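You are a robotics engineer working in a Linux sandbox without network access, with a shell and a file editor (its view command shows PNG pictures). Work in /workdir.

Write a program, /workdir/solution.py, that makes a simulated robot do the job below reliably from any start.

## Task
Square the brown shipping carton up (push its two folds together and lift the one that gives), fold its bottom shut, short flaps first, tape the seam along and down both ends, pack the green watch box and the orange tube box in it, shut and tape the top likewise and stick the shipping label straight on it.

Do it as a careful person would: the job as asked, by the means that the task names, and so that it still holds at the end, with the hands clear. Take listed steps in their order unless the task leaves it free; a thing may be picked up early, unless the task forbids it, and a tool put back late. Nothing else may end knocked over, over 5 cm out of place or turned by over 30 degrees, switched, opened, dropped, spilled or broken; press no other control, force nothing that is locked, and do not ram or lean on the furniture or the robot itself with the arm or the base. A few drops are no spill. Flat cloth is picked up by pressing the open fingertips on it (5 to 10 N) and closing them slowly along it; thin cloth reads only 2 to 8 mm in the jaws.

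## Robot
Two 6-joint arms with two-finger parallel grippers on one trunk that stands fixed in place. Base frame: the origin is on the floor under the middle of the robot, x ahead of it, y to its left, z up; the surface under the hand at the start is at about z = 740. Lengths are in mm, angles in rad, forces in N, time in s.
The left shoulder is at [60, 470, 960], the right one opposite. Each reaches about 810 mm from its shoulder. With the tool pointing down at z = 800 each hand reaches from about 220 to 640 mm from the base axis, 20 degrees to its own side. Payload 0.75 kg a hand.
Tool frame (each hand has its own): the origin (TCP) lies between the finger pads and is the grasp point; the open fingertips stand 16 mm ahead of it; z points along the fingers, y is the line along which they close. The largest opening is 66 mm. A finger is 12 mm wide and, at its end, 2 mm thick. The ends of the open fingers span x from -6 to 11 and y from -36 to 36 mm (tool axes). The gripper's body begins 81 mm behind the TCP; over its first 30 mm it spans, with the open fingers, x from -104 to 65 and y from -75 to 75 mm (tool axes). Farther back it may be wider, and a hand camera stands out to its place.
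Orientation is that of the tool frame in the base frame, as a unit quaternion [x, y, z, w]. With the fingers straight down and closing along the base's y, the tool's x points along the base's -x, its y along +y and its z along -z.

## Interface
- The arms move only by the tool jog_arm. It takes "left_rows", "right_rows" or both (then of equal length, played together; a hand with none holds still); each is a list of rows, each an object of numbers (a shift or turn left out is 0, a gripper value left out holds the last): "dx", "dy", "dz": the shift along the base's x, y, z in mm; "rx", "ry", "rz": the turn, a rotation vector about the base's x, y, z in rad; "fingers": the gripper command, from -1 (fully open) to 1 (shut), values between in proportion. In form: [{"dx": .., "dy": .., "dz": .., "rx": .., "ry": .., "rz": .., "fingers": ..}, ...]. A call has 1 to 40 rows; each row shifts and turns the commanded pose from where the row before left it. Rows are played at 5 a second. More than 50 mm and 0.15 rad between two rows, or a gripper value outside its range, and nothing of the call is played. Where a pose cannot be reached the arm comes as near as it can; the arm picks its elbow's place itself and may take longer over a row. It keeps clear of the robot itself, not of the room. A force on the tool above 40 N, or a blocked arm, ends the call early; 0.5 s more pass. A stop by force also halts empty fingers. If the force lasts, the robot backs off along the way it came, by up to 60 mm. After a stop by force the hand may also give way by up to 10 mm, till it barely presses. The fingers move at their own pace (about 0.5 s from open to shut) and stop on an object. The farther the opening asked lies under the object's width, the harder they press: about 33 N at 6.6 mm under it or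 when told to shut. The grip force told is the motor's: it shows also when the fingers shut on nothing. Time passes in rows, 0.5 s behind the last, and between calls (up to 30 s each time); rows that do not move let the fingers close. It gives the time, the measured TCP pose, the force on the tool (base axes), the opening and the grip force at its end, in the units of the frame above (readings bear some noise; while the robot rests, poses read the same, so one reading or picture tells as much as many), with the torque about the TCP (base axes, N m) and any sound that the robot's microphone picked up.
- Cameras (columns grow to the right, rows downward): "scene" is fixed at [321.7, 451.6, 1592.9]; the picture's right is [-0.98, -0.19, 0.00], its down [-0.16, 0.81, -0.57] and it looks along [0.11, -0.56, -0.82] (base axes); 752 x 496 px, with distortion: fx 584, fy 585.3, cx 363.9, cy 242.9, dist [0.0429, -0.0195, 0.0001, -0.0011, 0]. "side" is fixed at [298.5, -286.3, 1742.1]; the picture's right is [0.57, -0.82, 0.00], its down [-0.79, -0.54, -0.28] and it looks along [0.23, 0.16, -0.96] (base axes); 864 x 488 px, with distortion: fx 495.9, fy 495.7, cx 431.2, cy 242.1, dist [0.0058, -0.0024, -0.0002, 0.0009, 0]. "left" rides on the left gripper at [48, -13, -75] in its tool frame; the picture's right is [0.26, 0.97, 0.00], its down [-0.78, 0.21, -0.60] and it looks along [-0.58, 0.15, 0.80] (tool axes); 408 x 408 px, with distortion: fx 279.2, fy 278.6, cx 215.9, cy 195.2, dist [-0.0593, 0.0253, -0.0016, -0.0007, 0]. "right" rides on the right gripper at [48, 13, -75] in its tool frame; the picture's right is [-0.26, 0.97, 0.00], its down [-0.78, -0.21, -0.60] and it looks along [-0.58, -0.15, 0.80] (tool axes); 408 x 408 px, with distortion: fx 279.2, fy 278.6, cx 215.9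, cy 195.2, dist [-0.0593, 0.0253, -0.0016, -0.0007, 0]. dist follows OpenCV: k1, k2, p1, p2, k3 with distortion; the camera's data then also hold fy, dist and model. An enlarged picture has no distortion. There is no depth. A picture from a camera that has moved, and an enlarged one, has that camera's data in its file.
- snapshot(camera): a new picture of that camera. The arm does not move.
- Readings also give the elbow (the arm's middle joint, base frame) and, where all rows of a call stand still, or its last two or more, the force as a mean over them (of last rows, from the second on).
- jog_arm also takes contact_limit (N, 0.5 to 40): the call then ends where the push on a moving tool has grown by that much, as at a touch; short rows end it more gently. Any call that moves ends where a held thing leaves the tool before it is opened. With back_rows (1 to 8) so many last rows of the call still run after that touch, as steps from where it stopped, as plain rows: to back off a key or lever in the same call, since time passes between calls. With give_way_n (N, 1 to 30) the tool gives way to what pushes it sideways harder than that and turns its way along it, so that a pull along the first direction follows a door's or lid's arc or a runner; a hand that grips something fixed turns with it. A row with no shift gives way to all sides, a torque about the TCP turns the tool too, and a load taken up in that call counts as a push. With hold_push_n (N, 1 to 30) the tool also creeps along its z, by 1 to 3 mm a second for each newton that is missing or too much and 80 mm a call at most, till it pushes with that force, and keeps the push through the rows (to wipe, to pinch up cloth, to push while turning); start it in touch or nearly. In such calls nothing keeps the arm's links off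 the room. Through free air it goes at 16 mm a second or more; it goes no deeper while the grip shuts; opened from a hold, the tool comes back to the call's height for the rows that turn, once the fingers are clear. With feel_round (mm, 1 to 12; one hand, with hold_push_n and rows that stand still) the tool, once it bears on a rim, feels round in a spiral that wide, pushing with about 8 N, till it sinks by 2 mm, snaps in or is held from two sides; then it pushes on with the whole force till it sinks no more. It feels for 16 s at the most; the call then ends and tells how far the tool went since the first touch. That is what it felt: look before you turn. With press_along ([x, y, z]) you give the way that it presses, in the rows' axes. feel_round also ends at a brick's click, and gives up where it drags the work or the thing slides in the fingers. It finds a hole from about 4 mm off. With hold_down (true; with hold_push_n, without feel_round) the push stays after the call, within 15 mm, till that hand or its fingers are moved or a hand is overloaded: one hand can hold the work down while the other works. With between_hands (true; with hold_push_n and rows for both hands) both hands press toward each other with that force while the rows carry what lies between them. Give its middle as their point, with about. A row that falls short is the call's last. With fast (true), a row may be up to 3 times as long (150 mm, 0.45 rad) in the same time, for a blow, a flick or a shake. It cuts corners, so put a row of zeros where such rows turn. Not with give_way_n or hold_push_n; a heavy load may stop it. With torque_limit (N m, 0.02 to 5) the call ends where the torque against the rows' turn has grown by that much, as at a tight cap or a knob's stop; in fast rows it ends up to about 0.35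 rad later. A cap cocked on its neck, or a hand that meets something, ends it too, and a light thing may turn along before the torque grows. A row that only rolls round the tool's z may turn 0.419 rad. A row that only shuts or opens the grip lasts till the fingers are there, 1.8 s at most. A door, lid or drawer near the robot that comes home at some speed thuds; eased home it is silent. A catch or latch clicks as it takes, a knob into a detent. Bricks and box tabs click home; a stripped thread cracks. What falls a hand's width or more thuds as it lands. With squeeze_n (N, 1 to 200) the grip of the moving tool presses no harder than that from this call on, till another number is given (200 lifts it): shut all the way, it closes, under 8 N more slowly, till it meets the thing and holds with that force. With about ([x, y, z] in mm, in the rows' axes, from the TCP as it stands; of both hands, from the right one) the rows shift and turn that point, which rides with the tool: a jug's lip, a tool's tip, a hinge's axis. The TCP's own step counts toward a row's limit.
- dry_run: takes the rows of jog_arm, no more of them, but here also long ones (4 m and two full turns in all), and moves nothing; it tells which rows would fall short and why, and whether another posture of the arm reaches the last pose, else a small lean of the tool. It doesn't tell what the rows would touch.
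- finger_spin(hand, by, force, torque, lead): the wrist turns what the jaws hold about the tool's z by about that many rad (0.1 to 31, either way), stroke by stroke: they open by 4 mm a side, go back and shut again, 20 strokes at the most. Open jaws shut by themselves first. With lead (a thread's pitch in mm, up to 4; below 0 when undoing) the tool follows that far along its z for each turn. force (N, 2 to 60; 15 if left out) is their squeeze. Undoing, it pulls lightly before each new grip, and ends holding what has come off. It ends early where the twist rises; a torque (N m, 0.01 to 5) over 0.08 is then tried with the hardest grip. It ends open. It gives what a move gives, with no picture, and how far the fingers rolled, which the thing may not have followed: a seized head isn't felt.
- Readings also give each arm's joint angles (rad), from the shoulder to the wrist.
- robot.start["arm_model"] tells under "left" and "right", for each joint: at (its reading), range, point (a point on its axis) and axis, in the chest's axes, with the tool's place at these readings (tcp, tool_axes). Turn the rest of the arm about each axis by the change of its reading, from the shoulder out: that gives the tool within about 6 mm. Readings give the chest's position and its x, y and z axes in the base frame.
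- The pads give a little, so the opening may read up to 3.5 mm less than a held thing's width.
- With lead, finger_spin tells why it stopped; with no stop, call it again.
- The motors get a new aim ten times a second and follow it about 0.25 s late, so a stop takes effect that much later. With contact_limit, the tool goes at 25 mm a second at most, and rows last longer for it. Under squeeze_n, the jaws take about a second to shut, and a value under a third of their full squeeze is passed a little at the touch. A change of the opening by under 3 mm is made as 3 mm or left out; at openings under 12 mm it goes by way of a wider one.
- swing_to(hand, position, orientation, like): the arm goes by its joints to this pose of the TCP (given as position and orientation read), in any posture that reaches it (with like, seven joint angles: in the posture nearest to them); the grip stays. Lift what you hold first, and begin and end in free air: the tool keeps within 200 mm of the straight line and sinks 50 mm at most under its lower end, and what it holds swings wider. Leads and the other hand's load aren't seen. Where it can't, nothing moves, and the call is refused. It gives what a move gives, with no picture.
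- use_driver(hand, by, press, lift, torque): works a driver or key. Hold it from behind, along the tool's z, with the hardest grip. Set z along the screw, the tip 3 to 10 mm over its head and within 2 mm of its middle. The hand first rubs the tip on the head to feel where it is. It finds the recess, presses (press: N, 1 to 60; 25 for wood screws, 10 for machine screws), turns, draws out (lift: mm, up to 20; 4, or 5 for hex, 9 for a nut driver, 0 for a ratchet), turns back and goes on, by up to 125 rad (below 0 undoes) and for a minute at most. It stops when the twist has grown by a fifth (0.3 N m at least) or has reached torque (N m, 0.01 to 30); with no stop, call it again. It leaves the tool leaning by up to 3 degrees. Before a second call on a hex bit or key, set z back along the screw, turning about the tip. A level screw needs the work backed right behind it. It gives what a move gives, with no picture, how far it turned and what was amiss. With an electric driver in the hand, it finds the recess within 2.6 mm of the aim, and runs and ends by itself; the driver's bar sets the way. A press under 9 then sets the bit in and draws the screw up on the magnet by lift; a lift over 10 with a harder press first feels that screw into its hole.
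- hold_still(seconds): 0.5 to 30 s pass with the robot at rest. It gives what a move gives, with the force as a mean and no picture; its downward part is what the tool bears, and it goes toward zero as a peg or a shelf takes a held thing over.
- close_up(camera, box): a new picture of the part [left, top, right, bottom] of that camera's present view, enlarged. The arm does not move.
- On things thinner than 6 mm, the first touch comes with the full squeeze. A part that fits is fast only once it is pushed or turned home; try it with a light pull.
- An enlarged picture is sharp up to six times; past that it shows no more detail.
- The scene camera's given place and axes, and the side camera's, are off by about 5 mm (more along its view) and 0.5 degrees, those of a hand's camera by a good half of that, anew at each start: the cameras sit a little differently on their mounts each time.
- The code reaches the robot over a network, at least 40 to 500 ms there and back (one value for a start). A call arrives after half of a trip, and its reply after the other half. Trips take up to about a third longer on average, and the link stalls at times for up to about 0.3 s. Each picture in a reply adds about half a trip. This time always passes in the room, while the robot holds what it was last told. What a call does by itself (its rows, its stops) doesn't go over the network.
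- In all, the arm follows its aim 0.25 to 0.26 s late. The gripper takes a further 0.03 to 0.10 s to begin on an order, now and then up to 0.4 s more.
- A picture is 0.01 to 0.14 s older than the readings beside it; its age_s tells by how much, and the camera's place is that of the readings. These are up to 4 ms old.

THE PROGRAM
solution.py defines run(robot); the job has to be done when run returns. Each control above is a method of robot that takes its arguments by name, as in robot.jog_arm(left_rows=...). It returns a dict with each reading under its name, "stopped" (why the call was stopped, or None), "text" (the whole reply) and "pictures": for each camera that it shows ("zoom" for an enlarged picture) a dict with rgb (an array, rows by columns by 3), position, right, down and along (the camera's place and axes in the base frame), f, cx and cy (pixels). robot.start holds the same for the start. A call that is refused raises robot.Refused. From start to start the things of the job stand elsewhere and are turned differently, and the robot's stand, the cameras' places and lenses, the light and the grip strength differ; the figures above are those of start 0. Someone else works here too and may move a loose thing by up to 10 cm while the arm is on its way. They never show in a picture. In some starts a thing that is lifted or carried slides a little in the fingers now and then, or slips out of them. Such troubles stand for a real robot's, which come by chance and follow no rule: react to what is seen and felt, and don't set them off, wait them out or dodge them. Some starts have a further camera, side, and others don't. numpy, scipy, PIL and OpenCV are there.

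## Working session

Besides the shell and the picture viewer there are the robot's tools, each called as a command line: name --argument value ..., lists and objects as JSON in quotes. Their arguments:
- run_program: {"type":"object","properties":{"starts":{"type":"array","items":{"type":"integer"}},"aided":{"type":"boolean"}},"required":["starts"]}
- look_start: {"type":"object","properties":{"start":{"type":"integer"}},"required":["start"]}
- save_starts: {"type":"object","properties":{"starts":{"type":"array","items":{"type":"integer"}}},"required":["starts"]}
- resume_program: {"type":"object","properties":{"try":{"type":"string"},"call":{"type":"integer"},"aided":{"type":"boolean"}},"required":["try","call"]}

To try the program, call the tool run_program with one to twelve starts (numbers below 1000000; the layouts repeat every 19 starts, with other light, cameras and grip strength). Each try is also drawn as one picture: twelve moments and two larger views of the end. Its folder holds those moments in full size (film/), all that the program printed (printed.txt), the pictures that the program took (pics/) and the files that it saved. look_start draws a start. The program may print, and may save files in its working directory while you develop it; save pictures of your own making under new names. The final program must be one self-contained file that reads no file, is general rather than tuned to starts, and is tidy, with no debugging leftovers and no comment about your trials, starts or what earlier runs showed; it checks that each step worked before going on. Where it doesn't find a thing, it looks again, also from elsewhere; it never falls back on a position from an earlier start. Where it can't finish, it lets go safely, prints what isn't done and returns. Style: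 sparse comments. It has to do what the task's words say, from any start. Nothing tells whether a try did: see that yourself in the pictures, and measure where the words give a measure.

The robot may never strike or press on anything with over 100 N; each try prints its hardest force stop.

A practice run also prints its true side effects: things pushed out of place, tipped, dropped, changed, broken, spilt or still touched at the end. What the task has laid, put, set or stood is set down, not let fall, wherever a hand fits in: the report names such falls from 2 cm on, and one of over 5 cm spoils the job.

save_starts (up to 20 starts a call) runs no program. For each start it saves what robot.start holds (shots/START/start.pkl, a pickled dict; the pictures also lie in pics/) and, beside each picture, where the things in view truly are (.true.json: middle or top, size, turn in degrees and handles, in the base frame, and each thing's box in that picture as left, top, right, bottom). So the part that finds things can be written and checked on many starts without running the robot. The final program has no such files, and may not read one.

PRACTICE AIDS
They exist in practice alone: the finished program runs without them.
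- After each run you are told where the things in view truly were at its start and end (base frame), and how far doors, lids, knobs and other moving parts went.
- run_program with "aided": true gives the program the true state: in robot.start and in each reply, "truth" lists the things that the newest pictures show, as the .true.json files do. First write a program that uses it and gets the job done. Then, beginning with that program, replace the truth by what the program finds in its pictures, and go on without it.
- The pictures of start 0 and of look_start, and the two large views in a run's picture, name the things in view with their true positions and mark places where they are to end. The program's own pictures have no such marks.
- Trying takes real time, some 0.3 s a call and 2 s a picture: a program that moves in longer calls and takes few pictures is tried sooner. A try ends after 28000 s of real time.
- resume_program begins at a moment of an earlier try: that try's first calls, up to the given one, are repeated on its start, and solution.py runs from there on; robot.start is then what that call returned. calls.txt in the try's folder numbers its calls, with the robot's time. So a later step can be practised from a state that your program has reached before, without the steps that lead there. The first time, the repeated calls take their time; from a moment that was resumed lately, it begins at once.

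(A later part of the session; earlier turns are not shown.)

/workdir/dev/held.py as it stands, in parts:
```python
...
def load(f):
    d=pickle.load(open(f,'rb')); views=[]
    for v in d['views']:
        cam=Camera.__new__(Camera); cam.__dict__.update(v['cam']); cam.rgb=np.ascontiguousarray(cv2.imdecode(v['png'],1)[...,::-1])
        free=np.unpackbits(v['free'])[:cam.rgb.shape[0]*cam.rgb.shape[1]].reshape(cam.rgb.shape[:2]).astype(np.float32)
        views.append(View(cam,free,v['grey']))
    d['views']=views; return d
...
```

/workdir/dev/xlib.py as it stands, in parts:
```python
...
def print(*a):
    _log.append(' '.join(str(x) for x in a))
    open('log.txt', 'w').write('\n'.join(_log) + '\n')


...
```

```bash
cd /workdir; sed -n 1,200p src/28_sight.py; cat dev/held.py
```

```text
def sample(image, uv, order=1):
    return map_coordinates(image, [uv[..., 1], uv[..., 0]], order=order)


def ramp(value, low, high):
    return np.clip((value - low) / (high - low), 0, 1)


def on_table(pose, P):
    """Points of a thing that lies at pose (x, y, yaw); pose may be a stack of poses."""
    pose, P = np.asarray(pose, float), np.asarray(P, float)
    x, y, yaw = np.moveaxis(pose, -1, 0)[(..., *[None] * (P.ndim - 1))]
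    c, s = np.cos(yaw), np.sin(yaw)
    return np.stack([x + c * P[..., 0] - s * P[..., 1], y + s * P[..., 0] + c * P[..., 1], TABLE + P[..., 2] + 0 * x], -1)


def raw_tones(cam):
    L = np.log(cv2.GaussianBlur(cam.rgb.astype(np.float32), (0, 0), 0.7) + 4)
    return np.dstack([L[..., 0] - L[..., 2], L[..., 1] - (L[..., 0] + L[..., 2]) / 2, L.mean(2)])


def table_tone(cam, free):
    uv = cam.project(corners(range(300, 620, 6), range(-600, 300, 6), (TABLE,)))
    u, v = uv[sample(free, uv, 0) > 0].round().astype(int).T
    tones = raw_tones(cam)[v, u] if len(u) > 150 else raw_tones(cam)[free > 0]
    return np.median(tones[tones[:, 0] < np.percentile(tones[:, 0], 15) + 0.15], 0)


class View:
    """A picture's colours against the table's grey, each from 0 to 1, and its edges."""

    def __init__(self, cam, free, grey):
        self.cam, self.free, self.grey = cam, free, grey
        self.tones = tones = (raw_tones(cam) - grey).astype(np.float32)
        warm, green, light = np.moveaxis(tones, 2, 0)
        lit, pale = ramp(light, -2.2, -1.6), ramp(warm, 0.36, 0.24) * ramp(green, 0.2, 0.1)
        self.colours = {'brown': ramp(warm, 0.24, 0.4) * ramp(green, -0.2, -0.1) * ramp(green, 0.4, 0.3) * lit,
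                        'orange': ramp(warm + 0.75 * np.minimum(light + 0.4, 0), 0.64, 0.76) * ramp(green, -0.25, -0.15) * lit,
                        'red': ramp(warm, 0.6, 0.9) * ramp(green, -0.2, -0.3) * lit,
                        'green': ramp(green - 0.25 * warm, 0.15, 0.3) * lit,
                        'white': ramp(light, -0.1, 0.25) * pale,
                        'dark': ramp(light, -0.15, -0.45) * pale}
        self.colours['card'] = self.colours['brown'] * (1 - self.colours['orange'])
        for name in GOODS:  # white letters break these colours up
            self.colours[name] = cv2.morphologyEx(self.colours[name], cv2.MORPH_CLOSE, np.ones((9, 9)))
        gx, gy = (cv2.Sobel(tones * np.float32([1.5, 2.5, 1]), -1, *d, scale=1 / 8) for d in ((1, 0), (0, 1)))
        self.tensor = [(a * b).sum(2) for a, b in ((gx, gx), (gx, gy), (gy, gy))]

    def without(self, parts):
        view = copy.copy(self)
        view.free = self.free * ~paint(self.cam, parts, 2)
        return view

    def likeness(self, weights):
        return (weights.get('else', 0) + sum(w * self.colours[name] for name, w in weights.items() if name != 'else')) * self.free

    def contrast(self, P, along):
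        """How clear an edge runs through each point, from 0 to 1, and whether the point shows."""
        uv = self.cam.project(P)
        t = self.cam.project(P + along) - uv
        xx, xy, yy = (sample(image, uv) for image in self.tensor)
        square = (t ** 2).sum(-1) + 1e-9
        across = (xx * t[..., 1] ** 2 - 2 * xy * t[..., 0] * t[..., 1] + yy * t[..., 0] ** 2) / square
        strength = np.sqrt(np.maximum(0, across - 2 * (xx + yy - across)))
        return strength / (strength + 0.06), sample(self.free, uv, 0)


def lines(ends, step=7):
    """Points along these lines, and their directions."""
    rows = [np.r_[p, unit(np.subtract(b, a))] for a, b in ends for p in np.linspace(a, b, int(math.dist(a, b) / step) + 2)[1:-1]]
    return np.array(rows)


def block_edges(parts, step=7):
    first, second = np.array([(i, i | k) for k in (1, 2, 4) for i in range(8) if not i & k]).T
    A, D = parts[:, first].reshape(-1, 3), (parts[:, second] - parts[:, first]).reshape(-1, 3)
    length = np.linalg.norm(D, axis=1)
    count = np.where(length > 10, np.ceil(length / step), 0).astype(int)
    i = np.repeat(np.arange(len(A)), count)
    t = (np.arange(len(i)) - (np.cumsum(count) - count)[i] + 0.5) / count[i]
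    return np.c_[A[i] + t[:, None] * D[i], D[i] / length[i, None]]


def circle(x, y, z, radius, count):
    return np.array([(x + radius * math.cos(a), y + radius * math.sin(a), z, -math.sin(a), math.cos(a), 0) for a in np.arange(count) * 2 * math.pi / count])


def hidden(eye, P, parts):
    """Which points lie behind these blocks."""
    axes = parts[:, 8:]
    spans = axes @ parts[:, :8].transpose(0, 2, 1)
    start, run = np.einsum('kij,nj->nki', axes, P), np.einsum('kij,nj->nki', axes, eye - P) + 1e-9
    t = np.stack([(spans.min(2) + 0.6 - start) / run, (spans.max(2) - 0.6 - start) / run])
    return (np.maximum(t.min(0).max(2), 0) < t.max(0).min(2)).any(1)


def poses_round(pose, step, turn, n, turns=None):
    turns = n if turns is None else turns
    return pose + corners(*[np.arange(-k, k + 1) * d for k, d in ((n, step), (n, step), (turns, turn))])


class Model:
    """A thing's look. patches: (points, weights of the colours there); edges: points and directions; body: blocks that hide its edges."""

    def __init__(self, patches, edges, body=solids()):
        self.patches, self.edges, self.body = patches, edges, body
        self.radius = np.linalg.norm(edges[:, :2], axis=1).max()

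    def colour_score(self, views, poses, thin=1):
        total = 0
        for P, weights in self.patches:
            P = P[::thin]
            for view in views:
                image = view.likeness(weights)
                total += np.concatenate([sample(image, view.cam.project(on_table(some, P)), int(thin == 1)).mean(1)
                                         for some in np.array_split(poses, len(poses) // 4000 + 1)])
        return total

    def resemblance(self, views, pose):
        """The share of the best possible colour score that the thing reaches, where it shows."""
        best = sum((max(0, *[w for name, w in weights.items() if name != 'else']) + weights.get('else', 0))
                   * sample(view.free, view.cam.project(on_table(pose, P)), 0).mean() for P, weights in self.patches for view in views)
        return self.colour_score(views, pose[None])[0] / max(best, 0.05)

    def edge_score(self, views, poses):
        """The edges' clearness, summed over the views, and how much of them shows."""
        total, shown = 0, 0
        for view in views:
            middle = poses[len(poses) // 2]
            E = self.edges[~hidden(rot_z(-middle[2]) @ (view.cam.pos - on_table(middle, 0 * Z)), self.edges[:, :3], self.body)]
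            P = on_table(poses, E[:, :3])
            clear, free = view.contrast(P, on_table(poses, E[:, :3] + E[:, 3:]) - P)
            total, shown = total + ((clear - 0.15) * free).mean(1), shown + free.mean(1)
        return total, shown

    def search(self, views, low, high, step, yaws):
        """The likeliest few poses in a region, by colour alone."""
        poses = corners(np.arange(low[0], high[0], step), np.arange(low[1], high[1], step), yaws)
        score, found = self.colour_score(views, poses, 3), []
        for _ in range(4):
            found.append(poses[score.argmax()])
            score[np.linalg.norm((poses - found[-1]) * (1, 1, self.radius), axis=1) < 3 * step] = -9
        return found

    def fit(self, views, guesses, reach=12.0):
        """The best pose near the guesses, the clearness of its edges there and how much of them shows."""
        fits = []
        for pose in guesses:
            step = reach / 3
            while step > 0.2:
                poses = poses_round(pose, step, step / self.radius, 3 if step > 1.2 else 1)
                edges, shown = self.edge_score(views, poses) if step < 5 else (0, 0)
                score = self.colour_score(views, poses) + 2 * edges
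                pose, step = poses[score.argmax()], step / 2
            fits.append((score.max(), pose, edges[score.argmax()] / max(shown[score.argmax()], 0.01), shown[score.argmax()]))
        return max(fits, key=lambda fit: fit[0])[1:]


def grid(x, y, z, step):
    return corners(*[np.linspace(a, b, max(2, round((b - a) / step) + 1)) for a, b in (x, y)], (z,))


def ring(x, y, z, step=20):
    P = corners(x, y, (z,))[[0, 1, 3, 2, 0]]
    return lines(zip(P, P[1:]), step)


def box_model(name, floor=BOARD[2]):
    """Its top is printed: half in its colour, half in white."""
    (x, y, _), top = GOODS[name] / 2, floor + GOODS[name][2]
    body = block((floor + top) / 2 * Z, np.eye(3), GOODS[name])
    return Model([(grid((3 - x, x - 3), (5, y - 2), top, 5), {name: 1.9, 'else': -0.4}),
                  (grid((3 - x, x - 3), (2 - y, -2), top, 7), {'white': 0.4, name: -0.4, 'brown': -0.5, 'dark': -0.3, 'else': 0.1}),
                  (ring((-x - 28, x + 28), (-y - 28, y + 28), (floor + top) / 2)[:, :3], {name: -1})], block_edges(body, 5), body)


def leaflet_model():
    (low, a), (high, b), half = (-96, 0), (80, 265), 210
    face = np.array([(low + t * (high - low), y, t * b) for t in np.linspace(0.04, 0.8, 5) for y in np.linspace(6 - half, half - 6, 12)])
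    beside = np.vstack([face[::12] - 22 * Y, face[11::12] + 22 * Y, face[:12] * (1, 1, 0) - 25 * X])
    rim = [(high, half, b), (low, half, a), (low, -half, a), (high, -half, b)]
    return Model([(face, {'white': 2, 'card': 0.8, 'else': -0.8}), (beside, {'white': -1})], lines(zip(rim, rim[1:]), 12))


def gun_model():
    handle, hub = solids(corners((-153, -27), (-27.5, -8), (13, 44))), (37, 9.5, 53.5)
    return Model([(circle(*hub, 24, 18)[:, :3], {'red': 2, 'else': -1}), (circle(*hub, 47, 18)[:, :3], {'orange': 1, 'else': -0.5}),
                  (grid((-148, -60), (-23, -12), 44, 8), {'red': 2, 'else': -1})],
                 np.vstack([circle(*hub, 54, 30), circle(*hub, 37, 20), block_edges(handle)]), handle)


def label_model(z=FEEDER[2]):
    """On its dark feeder, or higher up on the carton."""
    x, y = np.outer(LABEL / 2, (-1, 1))
    round_it = (corners(range(-25, 80, 8), (-52, -45, 45, 52), (z,)), {'dark': 2, 'else': -1}) if z == FEEDER[2] else (ring(x * 1.15, y * 1.2, z)[:, :3], {'brown': 1, 'else': -0.5})
    return Model([(grid(x * 0.9, y * 0.9, z, 12), {'white': 1.5, 'else': -0.5}), round_it], ring(x, y, z, 5))


import pickle,glob,sys,cv2,numpy as np
src=''.join(open(f).read() for f in sorted(glob.glob('/workdir/src/[0-8]*.py'))); exec(src)
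def load(f):
    d=pickle.load(open(f,'rb')); views=[]
    for v in d['views']:
        cam=Camera.__new__(Camera); cam.__dict__.update(v['cam']); cam.rgb=np.ascontiguousarray(cv2.imdecode(v['png'],1)[...,::-1])
        free=np.unpackbits(v['free'])[:cam.rgb.shape[0]*cam.rgb.shape[1]].reshape(cam.rgb.shape[:2]).astype(np.float32)
        views.append(View(cam,free,v['grey']))
    d['views']=views; return d
if __name__=='__main__':
    ds=[load(f) for f in sorted(glob.glob('/workdir/runs/%s*/d*_held.pkl'%sys.argv[1]))]
    ims=[]
    for d in (ds[0],ds[1],ds[-1]):
        for v in d['views']:
            im=v.cam.rgb.copy(); p,R=d['hand']; G=R@GUN_HOLD.T
            for z in (-24.5,24.5):
                for r in (54,37):
                    for u in v.cam.project((circle(37,9.5,z,r,30)[:,:3]-GUN_GRIP)@G.T+p): cv2.circle(im,tuple(np.clip(u,-999,999).astype(int).tolist()),1,(0,255,0) if z>0 else (0,255,255),-1)
            ims.append(cv2.resize(im,(408,408)))
    while len(ims)%3: ims.append(0*ims[0])
    cv2.imwrite('/workdir/v/a.png',np.vstack([np.hstack(ims[i:i+3]) for i in range(0,len(ims),3)])[...,::-1])
```

```bash
cd /workdir; ls runs/082_start80/ | head -50; dev/lg 082_start80 "orange|TROUBLE|GAVE|gripped" | cut -c1-260 | head -50; python3 - <<'P'
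import json,glob
for s in (4,23):
    f=glob.glob('/workdir/shots/%d/**/*side*.true.json'%s,recursive=True)
    print(f)
    for t in json.load(open(f[0])) if f else []:
        print(t if not isinstance(t,str) else t)
P
```

```text
calls.txt
ck00.pkl
ck01.pkl
ck02.pkl
ck03.pkl
ck04.pkl
ck05.pkl
ck06.pkl
ck07.pkl
d001_flat.pkl
d002_leaflet.pkl
d003_flat.pkl
d004_gun.pkl
d005_label.pkl
d006_green.pkl
d007_orange.pkl
d008_orange.pkl
d009_orange.pkl
d010_orange.pkl
d011_board.pkl
d012_leaflet.pkl
d013_flat.pkl
d014_flap.pkl
d015_flat.pkl
d016_flat.pkl
d017_flat.pkl
d018_flat.pkl
d019_flat.pkl
d020_flat.pkl
d021_flat.pkl
d022_flap.pkl
d023_flat.pkl
d024_flat.pkl
d025_flat.pkl
d026_carton.pkl
d027_carton.pkl
d028_carton.pkl
d029_carton.pkl
d030_carton.pkl
d031_carton.pkl
d032_carton.pkl
d033_carton.pkl
d034_carton.pkl
d035_carton.pkl
d036_carton.pkl
d037_carton.pkl
d038_carton.pkl
d039_gun.pkl
d040_gun.pkl
d041_carton.pkl
#### 082_start80
  match orange  [260 114]   10 views 3 clear 0.35 shown 2.7 like 0.69 err [-3  7] 1
  match orange  [260 114]   10 views 3 clear 0.35 shown 2.7 like 0.66 err [-3  7] 0
  match orange  [260 114]   10 views 3 clear 0.36 shown 2.8 like 0.52 err [-2  7] 0
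  match orange  [260 114]   10 views 3 clear 0.38 shown 3.0 like 0.64 err [-3  7] 0
gripped    t=756 R [ 35 256 -58] [0 0 1] op 0.0 55.0 [ 368 -261  848] yaw -0 tilt 0 skew -0 [  1 -32   0 -36] [90 90 90 90]
== 8 pack the orange box t=786 calls 483 cpu 56
  match orange  [260 114]    9 views 3 clear 0.24 shown 3.0 like 0.71 err [-3  7] -0
  match orange  [260 114]    9 views 3 clear 0.24 shown 3.0 like 0.71 err [-3  7] -0
  match orange  [260 114]   10 views 3 clear 0.35 shown 2.7 like 0.65 err [-3  7] 1
  match orange  [260 114]   10 views 3 clear 0.35 shown 2.7 like 0.65 err [-3  7] 1
  match orange  [260 114]   10 views 3 clear 0.33 shown 3.0 like 0.53 err [-3  7] 0
  match orange  [260 114]   10 views 3 clear 0.33 shown 3.0 like 0.53 err [-3  7] 0
  match orange  [260 114]   10 views 3 clear 0.35 shown 2.6 like 0.61 err [-2  7] 0
  match orange  [260 114]   10 views 3 clear 0.35 shown 2.6 like 0.61 err [-2  7] 0
TROUBLE the orange is not to be seen
  match orange  [258 114]   10 views 3 clear 0.26 shown 3.0 like 0.65 err [-4  7] 1
  match orange  [258 114]   10 views 3 clear 0.26 shown 3.0 like 0.65 err [-4  7] 1
  match orange  [260 114]   10 views 3 clear 0.33 shown 3.0 like 0.49 err [-2  7] 0
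  match orange  [261 114]   10 views 3 clear 0.33 shown 3.0 like 0.49 err [-2  7] 1
  match orange  [259 114]   10 views 3 clear 0.32 shown 2.6 like 0.59 err [-3  7] 1
  match orange  [259 114]   10 views 3 clear 0.32 shown 2.6 like 0.59 err [-3  7] 1
  match orange  [260 114]    9 views 3 clear 0.40 shown 3.0 like 0.61 err [-3  7] -0
  planned ('orange', np.float64(5.1), ('right', array([-7.06,  0.  , 19.22]), array([-0.31, -0.  , -0.95]), array([ 367.75, -260.66,    0.  ])))
  match orange  [259 113]   10 views 2 clear 0.27 shown 1.4 like 0.69 err [-4  6] 1
  match orange  [257 113]   10 views 2 clear 0.26 shown 1.4 like 0.67 err [-6  6] 0
gripped    t=854 op 65.9 40.6 [ 368 -261  848] yaw 0 tilt 0 skew -0 [  1 -32   0 -36] [90 90 90 90]
TROUBLE the orange box is not in the hand
  match orange  [258 116]   10 views 3 clear 0.26 shown 3.0 like 0.54 err [-3  5] 0
  match orange  [258 116]   10 views 3 clear 0.26 shown 3.0 like 0.54 err [-3  5] 0
  match orange  [260 117]   10 views 3 clear 0.35 shown 3.0 like 0.50 err [-2  6] 1
  match orange  [260 117]   10 views 3 clear 0.35 shown 3.0 like 0.50 err [-2  6] 1
  match orange  [258 116]   10 views 3 clear 0.35 shown 2.7 like 0.64 err [-3  5] 1
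  match orange  [258 116]   10 views 3 clear 0.35 shown 2.7 like 0.64 err [-3  5] 1
  match orange  [258 116]   10 views 3 clear 0.34 shown 2.6 like 0.59 err [-3  5] 1
  match orange  [258 116]   10 views 3 clear 0.34 shown 2.6 like 0.59 err [-3  5] 1
TROUBLE the orange is not to be seen
  match orange  [258 116]   10 views 3 clear 0.22 shown 3.0 like 0.63 err [-4  5] 1
  match orange  [258 116]   10 views 3 clear 0.22 shown 3.0 like 0.63 err [-4  5] 1
  match orange  [260 117]    9 views 3 clear 0.36 shown 3.0 like 0.46 err [-2  6] -1
  match orange  [260 117]    9 views 3 clear 0.36 shown 3.0 like 0.46 err [-2  6] -1
  match orange  [259 116]   10 views 3 clear 0.33 shown 2.6 like 0.59 err [-3  5] 0
  match orange  [259 116]   10 views 3 clear 0.32 shown 2.6 like 0.60 err [-3  5] 0
  match orange  [259 117]    9 views 3 clear 0.36 shown 2.9 like 0.52 err [-2  6] -1
  match orange  [259 117]    9 views 3 clear 0.36 shown 2.9 like 0.52 err [-2  6] -1
TROUBLE the orange is not to be seen
  match orange  [259 116]   10 views 3 clear 0.27 shown 3.0 like 0.62 err [-3  5] 0
  match orange  [259 116]   10 views 3 clear 0.27 shown 3.0 like 0.62 err [-3  5] 0
  match orange  [261 117]   10 views 3 clear 0.33 shown 2.7 like 0.60 err [0 6] 1
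  match orange  [261 117]   10 views 3 clear 0.33 shown 2.7 like 0.61 err [0 6] 1
['/workdir/shots/4/pics/000_side.true.json']
time_s
things
['/workdir/shots/23/pics/000_side.true.json']
time_s
things
```

```bash
cd /workdir; python3 - <<'P'
import json,glob
for s in (4,23):
    f=glob.glob('/workdir/shots/%d/**/*side*.true.json'%s,recursive=True)
    for t in json.load(open(f[0]))['things']:
        print({k:v for k,v in t.items() if k!='box'})
P
grep -n "GOODS =\|BOARD =\|BOARD," src/2*.py | head; cat dev/xjob.py | sed -n 1,140p; ls runs/082_start80/*orange* | wc -l
```

```text
{'name': 'brown shipping carton', 'centre': [382.0, -276.0, 742.0], 'size': [210.0, 106.0, 4.0], 'yaw': -83.0, 'tilt': 0, 'foot_top_z': [740.0, 743.0]}
{'name': 'green watch box', 'centre': [401.0, -6.0, 770.0], 'size': [90.0, 55.0, 42.0], 'yaw': -123.0, 'tilt': 0, 'foot_top_z': [749.0, 791.0]}
{'name': 'brown shipping carton inside', 'top': [335.0, -282.0, 818.0], 'size': [198.0, 138.0], 'yaw': -83.0}
{'name': 'orange tube box', 'centre': [261.0, 107.0, 764.0], 'size': [105.0, 38.0, 38.0], 'yaw': 10.0, 'tilt': 20, 'foot_top_z': [740.0, 789.0]}
{'name': 'shipping label', 'centre': [517.0, -24.0, 815.0], 'size': [76.0, 114.0, 0.0], 'yaw': -107.0, 'tilt': 0, 'foot_top_z': [814.0, 816.0]}
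{'name': 'brown shipping carton back wall', 'centre': [399.0, -425.0, 751.0], 'moves': 'turns', 'axis': [-0.99, -0.12, 0.0], 'pivot': [412.0, -530.0, 749.0], 'now': 178.0, 'shut_open': [90.0, 0.0]}
{'name': 'brown shipping carton back bottom flap', 'centre': [309.0, -436.0, 751.0], 'handles': [[283.0, -473.0, 751.0]], 'moves': 'turns', 'axis': [0.12, -0.99, 0.0], 'pivot': [347.0, -431.0, 751.0], 'now': 0.0, 'shut_open': [90.0, 0.0]}
{'name': 'brown shipping carton left wall', 'centre': [379.0, -246.0, 748.0], 'moves': 'turns', 'axis': [-0.99, -0.12, 0.0], 'pivot': [387.0, -321.0, 749.0], 'now': 2.0, 'shut_open': [90.0, 0.0]}
{'name': 'brown shipping carton front bottom flap', 'centre': [291.0, -287.0, 742.0], 'handles': [[258.0, -257.0, 742.0]], 'moves': 'turns', 'axis': [-0.12, 0.99, 0.0], 'pivot': [329.0, -283.0, 742.0], 'now': 0.0, 'shut_open': [90.0, 0.0]}
{'name': 'brown shipping carton right wall', 'centre': [403.0, -455.0, 744.0], 'moves': 'turns', 'axis': [-0.99, -0.12, 0.0], 'pivot': [394.0, -381.0, 743.0], 'now': 2.0, 'shut_open': [90.0, 0.0]}
{'name': 'brown shipping carton left bottom flap', 'centre': [292.0, -257.0, 748.0], 'handles': [[265.0, -284.0, 749.0]], 'moves': 'turns', 'axis': [0.12, -0.99, 0.03], 'pivot': [330.0, -252.0, 748.0], 'now': 0.0, 'shut_open': [90.0, 0.0]}
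{'name': 'brown shipping carton right bottom flap', 'centre': [316.0, -465.0, 744.0], 'handles': [[284.0, -445.0, 744.0]], 'moves': 'turns', 'axis': [-0.12, 0.99, -0.03], 'pivot': [354.0, -461.0, 744.0], 'now': -0.0, 'shut_open': [90.0, 0.0]}
{'name': 'brown shipping carton back top flap', 'centre': [490.0, -415.0, 751.0], 'handles': [[520.0, -411.0, 751.0]], 'moves': 'turns', 'axis': [-0.12, 0.99, 0.0], 'pivot': [452.0, -419.0, 751.0], 'now': 0.0, 'shut_open': [90.0, 0.0]}
{'name': 'brown shipping carton front top flap', 'centre': [473.0, -266.0, 742.0], 'handles': [[502.0, -262.0, 742.0]], 'moves': 'turns', 'axis': [0.12, -0.99, 0.0], 'pivot': [435.0, -270.0, 742.0], 'now': 0.0, 'shut_open': [90.0, 0.0]}
{'name': 'brown shipping carton left top flap', 'centre': [465.0, -236.0, 748.0], 'handles': [[495.0, -233.0, 748.0]], 'moves': 'turns', 'axis': [-0.12, 0.99, -0.03], 'pivot': [427.0, -241.0, 748.0], 'now': 0.0, 'shut_open': [90.0, 0.0]}
{'name': 'brown shipping carton right top flap', 'centre': [490.0, -445.0, 744.0], 'handles': [[519.0, -442.0, 744.0]], 'moves': 'turns', 'axis': [0.12, -0.99, 0.03], 'pivot': [452.0, -449.0, 744.0], 'now': -0.0, 'shut_open': [90.0, 0.0]}
{'name': 'brown shipping carton', 'centre': [382.0, -276.0, 742.0], 'size': [210.0, 106.0, 4.0], 'yaw': -83.0, 'tilt': 0, 'foot_top_z': [740.0, 743.0]}
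{'name': 'green watch box', 'centre': [401.0, -6.0, 770.0], 'size': [90.0, 55.0, 42.0], 'yaw': -123.0, 'tilt': 0, 'foot_top_z': [749.0, 791.0]}
{'name': 'brown shipping carton inside', 'top': [335.0, -282.0, 818.0], 'size': [198.0, 138.0], 'yaw': -83.0}
{'name': 'orange tube box', 'centre': [261.0, 107.0, 764.0], 'size': [105.0, 38.0, 38.0], 'yaw': 10.0, 'tilt': 20, 'foot_top_z': [740.0, 789.0]}
{'name': 'shipping label', 'centre': [517.0, -24.0, 815.0], 'size': [76.0, 114.0, 0.0], 'yaw': -107.0, 'tilt': 0, 'foot_top_z': [814.0, 816.0]}
{'name': 'order board', 'centre': [336.0, 26.0, 744.0], 'size': [160.0, 190.0, 9.0], 'yaw': -78.0, 'tilt': 0, 'foot_top_z': [740.0, 749.0]}
{'name': 'brown shipping carton front bottom flap', 'centre': [291.0, -287.0, 742.0], 'handles': [[258.0, -257.0, 742.0]], 'moves': 'turns', 'axis': [-0.12, 0.99, 0.0], 'pivot': [329.0, -283.0, 742.0], 'now': 0.0, 'shut_open': [90.0, 0.0]}
{'name': 'brown shipping carton left bottom flap', 'centre': [292.0, -257.0, 748.0], 'handles': [[265.0, -284.0, 749.0]], 'moves': 'turns', 'axis': [0.12, -0.99, 0.03], 'pivot': [330.0, -252.0, 748.0], 'now': 0.0, 'shut_open': [90.0, 0.0]}
{'name': 'brown shipping carton back bottom flap', 'centre': [309.0, -436.0, 751.0], 'handles': [[283.0, -473.0, 751.0]], 'moves': 'turns', 'axis': [0.12, -0.99, 0.0], 'pivot': [347.0, -431.0, 751.0], 'now': 0.0, 'shut_open': [90.0, 0.0]}
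{'name': 'brown shipping carton back wall', 'centre': [399.0, -425.0, 751.0], 'moves': 'turns', 'axis': [-0.99, -0.12, 0.0], 'pivot': [412.0, -530.0, 749.0], 'now': 178.0, 'shut_open': [90.0, 0.0]}
{'name': 'brown shipping carton left wall', 'centre': [379.0, -246.0, 748.0], 'moves': 'turns', 'axis': [-0.99, -0.12, 0.0], 'pivot': [387.0, -321.0, 749.0], 'now': 2.0, 'shut_open': [90.0, 0.0]}
{'name': 'brown shipping carton left top flap', 'centre': [465.0, -236.0, 748.0], 'handles': [[495.0, -233.0, 748.0]], 'moves': 'turns', 'axis': [-0.12, 0.99, -0.03], 'pivot': [427.0, -241.0, 748.0], 'now': 0.0, 'shut_open': [90.0, 0.0]}
{'name': 'brown shipping carton front top flap', 'centre': [473.0, -266.0, 742.0], 'handles': [[502.0, -262.0, 742.0]], 'moves': 'turns', 'axis': [0.12, -0.99, 0.0], 'pivot': [435.0, -270.0, 742.0], 'now': 0.0, 'shut_open': [90.0, 0.0]}
{'name': 'label feeder', 'centre': [542.0, -31.0, 777.0], 'size': [120.0, 118.0, 75.0], 'yaw': -107.0, 'tilt': 0, 'foot_top_z': [740.0, 815.0]}
{'name': 'brown shipping carton back top flap', 'centre': [490.0, -415.0, 751.0], 'handles': [[520.0, -411.0, 751.0]], 'moves': 'turns', 'axis': [-0.12, 0.99, 0.0], 'pivot': [452.0, -419.0, 751.0], 'now': 0.0, 'shut_open': [90.0, 0.0]}
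{'name': 'red tape gun', 'centre': [386.0, -651.0, 769.0], 'size': [307.0, 125.0, 58.0], 'yaw': 12.0, 'tilt': 0, 'foot_top_z': [740.0, 798.0], 'handles': [[297.0, -687.0, 769.0]]}
src/25_things.py:70:GOODS = {'green': vec(90, 55, 42), 'orange': vec(105, 38, 38)}
src/25_things.py:71:LABEL, FEEDER, BOARD = vec(114, 76), vec(118, 120, 75), vec(190, 160, 9)


class Counting:
    def __init__(self, robot, n=0):
        self.robot, self.n, self.start, self.Refused = robot, n, robot.start, robot.Refused

    def __getattr__(self, name):
        f = getattr(self.robot, name)
        def call(**k):
            self.n += 1
            return f(**k)
        return call


def tblock(t, grow=0):
    return block(vec(*t['centre']), rot_z(rad(t['yaw'])), vec(*t['size']) + grow)


class Truthful:
    def note(self, tag=''):
        c = self.true_carton(False)
        loc = (lambda a: (a.point - c.p) @ c.R) if c else (lambda a: a.point)
        if SIM: return
        print('%-10s t=%.0f' % (tag, self.rig.last['time_s']), *[v for a in (self.left, self.right) if not c or norm(loc(a)) < 330 for v in (a.name[0].upper(), np.round(loc(a)).astype(int), np.round(a.force).astype(int))], 'op %.1f %.1f' % (self.left.opening, self.right.opening),
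              *((np.round(c.p).astype(int), 'yaw %.0f tilt %.0f skew %.0f' % (np.degrees(np.arctan2(c.R[1, 0], c.R[0, 0])), np.degrees(np.arccos(c.R[2, 2])), c.skew), np.round(np.nan_to_num(c.upper, nan=999)).astype(int), np.round(np.nan_to_num(c.lower, nan=999)).astype(int)) if c else (angs(), [TR['carton'].get(k) for k in ('centre', 'yaw', 'tilt')])))
        if tag in ('gripped', 'lifted', 'low', 'set', 'packed') and c:
            print('      ', *[v for n in ('green watch box', 'orange tube box') if n in TR for v in (n[:5], np.round((vec(*TR[n]['centre']) - c.p) @ c.R), TR[n]['yaw'], TR[n]['tilt'])], 'op', self.left.opening, self.rig.last['left_grip_force'])
        if tag in getattr(self, 'labels', ()):
            arm = self.left
            self.rig.zoom('scene', self.carton.at(0, 30, 20), 130)
            t = TR.get('shipping label'); print('      label', t and {k: t[k] for k in ('centre', 'yaw', 'tilt', 'size', 'foot_top_z') if k in t}, t and c and np.round((vec(*t['centre']) - c.p) @ c.R), arm.opening)
        if tag in getattr(self, 'shots', ()):
            self.rig.look('scene')
        if tag in getattr(self, 'zooms', ()):
            for n in self.rig.fixed: self.rig.zoom(n, self.carton.p, 190)
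        if self.right.weight[0] and 'handles' in TR.get('red tape gun', {}) and c:
            p, R = self.right.pose; G = R @ GUN_HOLD.T; t = TR['red tape gun']; c0 = vec(*t['centre'])
            turn = np.cross(unit(G @ vec(-93.4, -17, 0)), unit(vec(*t['handles'][0]) - c0)); roller = c0 + rot(turn) @ G @ ROLLER
            print('      roller', np.round((roller - c.p) @ c.R).astype(int), 'off in gun', np.round((roller - p - G @ (ROLLER - GUN_GRIP)) @ G).astype(int), 'turn', np.round(np.degrees(turn @ G), 1), 'T', np.round(self.rig.last['right_torque'], 1), 'gauge %.1f' % self.swivel)

    def chosen(self, arm, way_for, best):
        print('  choose', arm.name, getattr(way_for, 'func', way_for).__name__, 'room %.1f' % best[0], tuple(getattr(o, '__name__', o) for o in best[1]), best[3])
        if best[0] < 8:
            things, how = self.asked; q = best[3]; T = things(*best[1]) if callable(things) else things
            for i, pose in enumerate(best[2]):
                q, room = arm.solve(*pose, q); parts = arm_solids(arm, q, np.broadcast_to(how.get('opening'), len(best[2]))[i]); k = how.get('skip', 0)
                g = gaps(parts[k:], T); h = gaps(parts[:-2], TRUNK) - 10; j = gaps(T, parts[k:]).argmin()
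                if min(g.min(), h.min(), 150 * room, 150 * (abs(q[4]) - 0.25)) < best[0] + 4 or room < 0:
                    print('     pose', i, pose[0], 'q', q, 'room %.2f' % room, 'part', g.argmin() + k, 'gap %.1f' % g.min(), 'to', T[j, :8].mean(0), 'trunk', h.argmin(), '%.1f' % h.min())

    def choose(self, arm, way_for, options, things, least=2, **how):
        self.asked = things, how
        return super().choose(arm, way_for, options, things, least, **how)

    def true_carton(self, look=True):
        if SIM: return self.carton
        if look:
            self.rig.look('scene')
        t = lambda n, k: vec(*TR['carton ' + n][k])
        try:
            f, b = vec(*TR['carton']['centre']), t('back wall', 'centre')
            down = unit(t('left wall', 'axis')); ex = unit(t('left wall', 'pivot') - t('back wall', 'pivot'))
        except KeyError:
            return None
        a = lambda n: TR.get('carton ' + n + ' flap', {}).get('now', np.nan)
        bottom, top = ([a(w + ' ' + e) for w in ('left', 'front', 'right', 'back')] for e in ('bottom', 'top'))
        if abs(down[2]) < 0.7: return None
        R = frame(down, np.cross(down, ex)); skew = 90 - ang('left wall')
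        if down[2] < 0:
            R = R * (-1, 1, -1); skew = -skew
            bottom, top = [[v[2], v[1], v[0], v[3]] for v in (top, bottom)]
        return Carton((f + b) / 2 + 53 * R[:, 2], R, skew, bottom, top)

    def dump(self, tag, views, **more):
        self.dumps = getattr(self, 'dumps', 0) + 1
        if not SIM: pickle.dump(dict(views=pack_views(views), TR=TR, things=self.things, poses=self.poses, **more), open('d%03d_%s.pkl' % (self.dumps, tag), 'wb'))

    def matched(self, name, views, pose, clear, shown, like):
        t = true_pose(name); sym = 180 if name in GOODS else 360
        print('  match %-7s' % name, np.round(pose[:2]).astype(int), '%4.0f' % np.degrees(pose[2]), 'views %d clear %.2f shown %.1f like %.2f' % (len(views), clear, shown, like),
              '' if t is None else 'err %s %.0f' % (np.round(pose[:2] - t[:2]).astype(int), (np.degrees(pose[2] - t[2]) + sym / 2) % sym - sym / 2))
        self.dump(name, views, pose=pose)

    def adjust(self, pose, sights):
        pose, mis = super().adjust(pose, sights)
        print('  calib', [n[0] for n, _, _ in sights], np.round(mis, 1).tolist())
        if 'carton left wall' in TR or 'carton' in TR:
            GAUGE[:] = np.zeros(3), 0.0
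            TR.update({n: gauged(t) for n, t in RAW.items()}); t = true_flat()
            GAUGE[1] = wrap(pose[2] - t[2]); GAUGE[0] = np.r_[pose[:2] - rot_z(GAUGE[1])[:2, :2] @ t[:2], 0]
            TR.update({n: gauged(t) for n, t in RAW.items()})
            print('  gauge', pose[:2] - t[:2], np.degrees(GAUGE[1]).round(2))
        return pose, mis

    def see_raised_flap(self):
        if SIM:
            self.n_flap = getattr(self, 'n_flap', -44) + 44; return min(self.n_flap, int(ARGS[0]) if ARGS else 44)
        a = super().see_raised_flap(); pose = self.poses['flat']
        print('  flap', a, 'true', -TR.get('carton back bottom flap', {}).get('now', 0))
        self.dump('flap', self.seen, pose=pose)
        return a

    def recover(self, why):
        print('TROUBLE', why); self.note('trouble')
        if SIM: raise why
        return super().recover(why)

    def planned(self, what):
        print('  planned', what)

    def survey(self):
        if not SIM:
            super().survey(); print('  edge', self.edge); return
        self.edge = LAYOUT['edge']; self.floors = dict(green=9, orange=9)
        self.things = {'table': solids(corners((180, 1100), (-900, 900), (300, TABLE)))}
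        for n, p in LAYOUT['poses'].items(): self.lay(n, p)
        self.park(self.left); self.park(self.right)

    def still_there(self, name, *a):
        return self.poses[name] if SIM else super().still_there(name, *a)

    def find(self, name, arm, first=0, distance=340):
        if not SIM: return super().find(name, arm, first, distance)
        self.lay(name, self.poses[name])
        if first: self.watch(arm, self.things[name][:, :8].reshape(-1, 3), distance)
        return self.poses[name]

    def carton_still_there(self):
        if not SIM: super().carton_still_there()

    def label_askew(self):
        return 0 if SIM else super().label_askew()

    def gauge(self):
        if not SIM: super().gauge()

    def begin_tape(self):
        if SIM: self.rig.sounds = type('L', (list,), dict(clear=lambda s: None))(['rip'])
        r = super().begin_tape()
        if not r: print('  TAPE not begun')
69
```

```bash
cd /workdir; grep -n "floors" src/*.py dev/xjob.py dev/xlib.py | cut -c1-170; cat dev/ed.py; sed -n 1,121p src/00_geometry.py | grep -n "def "; cat src/50_hands.py
```

```text
src/50_hands.py:14:        self.things, self.poses, self.floors, self.grey = {}, {}, {}, {}
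src/55_survey.py:60:                self.floors[name] = max(fits, key=lambda floor: fits[floor][1] + 0.003 * floor)
src/55_survey.py:61:                pose, clear, shown = fits[self.floors[name]]
src/75_pack.py:69:        centre = on_table(pose, (self.floors[name] + GOODS[name][2] / 2) * Z)
src/75_pack.py:136:        board, raised = self.things['board'], self.floors[name] > 0
dev/xjob.py:114:        self.edge = LAYOUT['edge']; self.floors = dict(green=9, orange=9)
def sub(f,a,b,n=1):
    import glob
    f=glob.glob('/workdir/src/%s*'%f)[0] if f[0].isdigit() else '/workdir/'+f
    s=open(f).read(); assert a in s,(f,a); open(f,'w').write(s.replace(a,b) if n==0 else s.replace(a,b,n))
def between(f,a,b,new):
    import glob
    f=glob.glob('/workdir/src/%s*'%f)[0] if f[0].isdigit() else '/workdir/'+f
    s=open(f).read(); i=s.index(a); j=len(s) if b is None else s.index(b,i+1); open(f,'w').write(s[:i]+new+s[j:])
24:def vec(*a):
28:def norm(v):
32:def unit(v):
36:def rot(v):
40:def unrot(R):
44:def rot_y(a):
49:def rot_z(a):
54:def wrap(a):
58:def frame(z, y):
65:def pointing(d, pitch):
69:def chisel(d, pitch, flip=1):
74:def fork(d, pitch, flip=1):
79:def with_point(tip, P, R):
85:    def __init__(self, pic):
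93:    def at(self, pos, R):
98:    def project(self, P):
109:    def rays(self, uv):
115:    def on_level(self, uv, z):
119:    def inside(self, uv, margin=0):


TIP = vec(0, 0, 16)
WORK = grid((300, 580), (-380, 20), TABLE + 40, 57)
WEDGE = 33  # degrees between a finger's pad and its back


class Hands:
    """Moves that keep clear of the known things."""

    def __init__(self, robot):
        self.rig = Rig(robot)
        self.left, self.right = self.rig.left, self.rig.right
        self.things, self.poses, self.floors, self.grey = {}, {}, {}, {}
        self.rng = np.random.default_rng(0)
        self.carton = self.carried = None
        self.tried, self.retrying = set(), False

    def around(self, arm, without=(), extra=()):
        parts = [solids()] + [s for name, s in self.things.items() if name not in without] + list(extra)
        if self.carton and 'carton' not in without:
            parts.append(self.carton.panels())
        if 'arm' not in without:
            parts.append(arm_solids(self.other(arm)))
        return np.concatenate(parts)

    def rate(self, arm, way, things, opening=None, skip=0, enough=20, at_end=solids()):
        """How much room a way leaves, in mm or the like, and the posture to begin it in."""
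        q, room = arm.posture(way)
        if room < 0:
            return -100 + room, q
        qs = [q]
        for pose in way[1:]:
            qs.append(arm.solve(*pose, qs[-1])[0])
        return min(enough, 150 * room, clearance(arm, qs, things, opening, skip).min(), clearance(arm, qs[-1:], at_end, np.ravel(opening)[-1])[0]), q

    def best(self, arm, way_for, options, things, **how):
        """The earliest option whose way leaves ample room, else the roomiest: the room, the option, its way and its posture."""
        best, top = None, -1e9
        for i, option in enumerate(options):
            way = way_for(*option)
            room, q = self.rate(arm, way, things, **how)
            score = room - 0.1 * i - 5 * (q[4] < 0) - 0.3 * abs(q - arm.goal_q).sum()
            if score > top:
                best, top = (room, option, way, q), score
            if top >= how.get('enough', 20) - 1 - 0.1 * i:
                break
        return best

    def choose(self, arm, way_for, options, things, least=2, **how):
        best = self.best(arm, way_for, options, things, **how)
        self.chosen(arm, way_for, best)
        if best[0] < least:
            raise Trouble('the %s hand has no room' % arm.name)
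        return best[1:]

    def chosen(self, arm, way_for, best):
        pass

    def other(self, arm):
        return self.left if arm is self.right else self.right

    def travel(self, arm, q, grip=None):
        for _ in range(3):
            if arm.q[2] < 0.25:  # rows cannot steer a stretched arm
                arm.resync()
                self.rig.swing(arm, arm.q + vec(0, -0.3, 0.45, 0, -0.15, 0))
            opening, things = arm.opening if grip is None else max(arm.opening, 33 * (1 - grip)), self.around(arm)
            way = next(filter(None, (find_way(arm, arm.goal_q, q, things, opening, margin) for margin in (28, 18, 10))), None)
            if way is None:
                raise Trouble('no free way for the %s hand' % arm.name)
            why = self.rig.sweep(arm, way, grip)
            if not why and abs(arm.q - q).max() < 0.2:
                return
            if why and why != 'out of reach':
                break
        raise Trouble('the %s hand was held up (%s)' % (arm.name, why))

    def hold(self, arm, parts):
        p, R = arm.pose
        arm.take(placed(parts, -R.T @ p, R.T))

    def leave(self, arm, *shifts, grip=None, step=15):
        """Takes the load off and draws the hand away, nearer to its shoulder where it would be out of reach."""
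        p, R = arm.goal
        way, home = [], unit((arm.shoulder - p) * (1, 1, 0))
        for d in shifts:
            way.append(next(((p + d + k * home, R) for k in range(0, 60, 4) if arm.solve(p + d + k * home, R)[1] > 0.005), (p, R)))
        self.rig.move({arm: way}, None if grip is None else {arm: grip}, {arm: 0 * Z}, step=step)

    def share(self, name, points, postures={}):
        """How many of the points a camera would see."""
        rig = self.rig
        if name in HANDS:
            arm = rig.arms[name]
            cam = arm.lens.at(*arm.camera(postures.get(arm, arm.q)))
        else:
            cam = rig.corrected(name, rig.fixed[name])
        parts = np.concatenate([in_sight(arm, cam, postures.get(arm, arm.q)) for arm in rig.arms.values()])
        return np.mean(cam.inside(cam.project(points), 5) & ~hidden(cam.pos, points, parts))

    def park(self, arm, grip=None):
        """Out of the other arm's way and of the fixed cameras' sight."""
        postures = [arm.solve(vec(x, y * arm.side, z), fork(X, 90), vec(0, 0, 1.5, 0, 1.5, 0))[0]
                    for x, y, z in ((300, 380, 1080), (260, 300, 1120), (300, 560, 1080), (240, 700, 1100))]
        worth = [sum(self.share(name, WORK, {arm: q}) for name in self.rig.fixed) - 0.04 * i for i, q in enumerate(postures)]
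        q = postures[np.argmax(worth)]
        if abs(q - arm.goal_q).max() > 0.01:
            self.travel(arm, q, grip)
```

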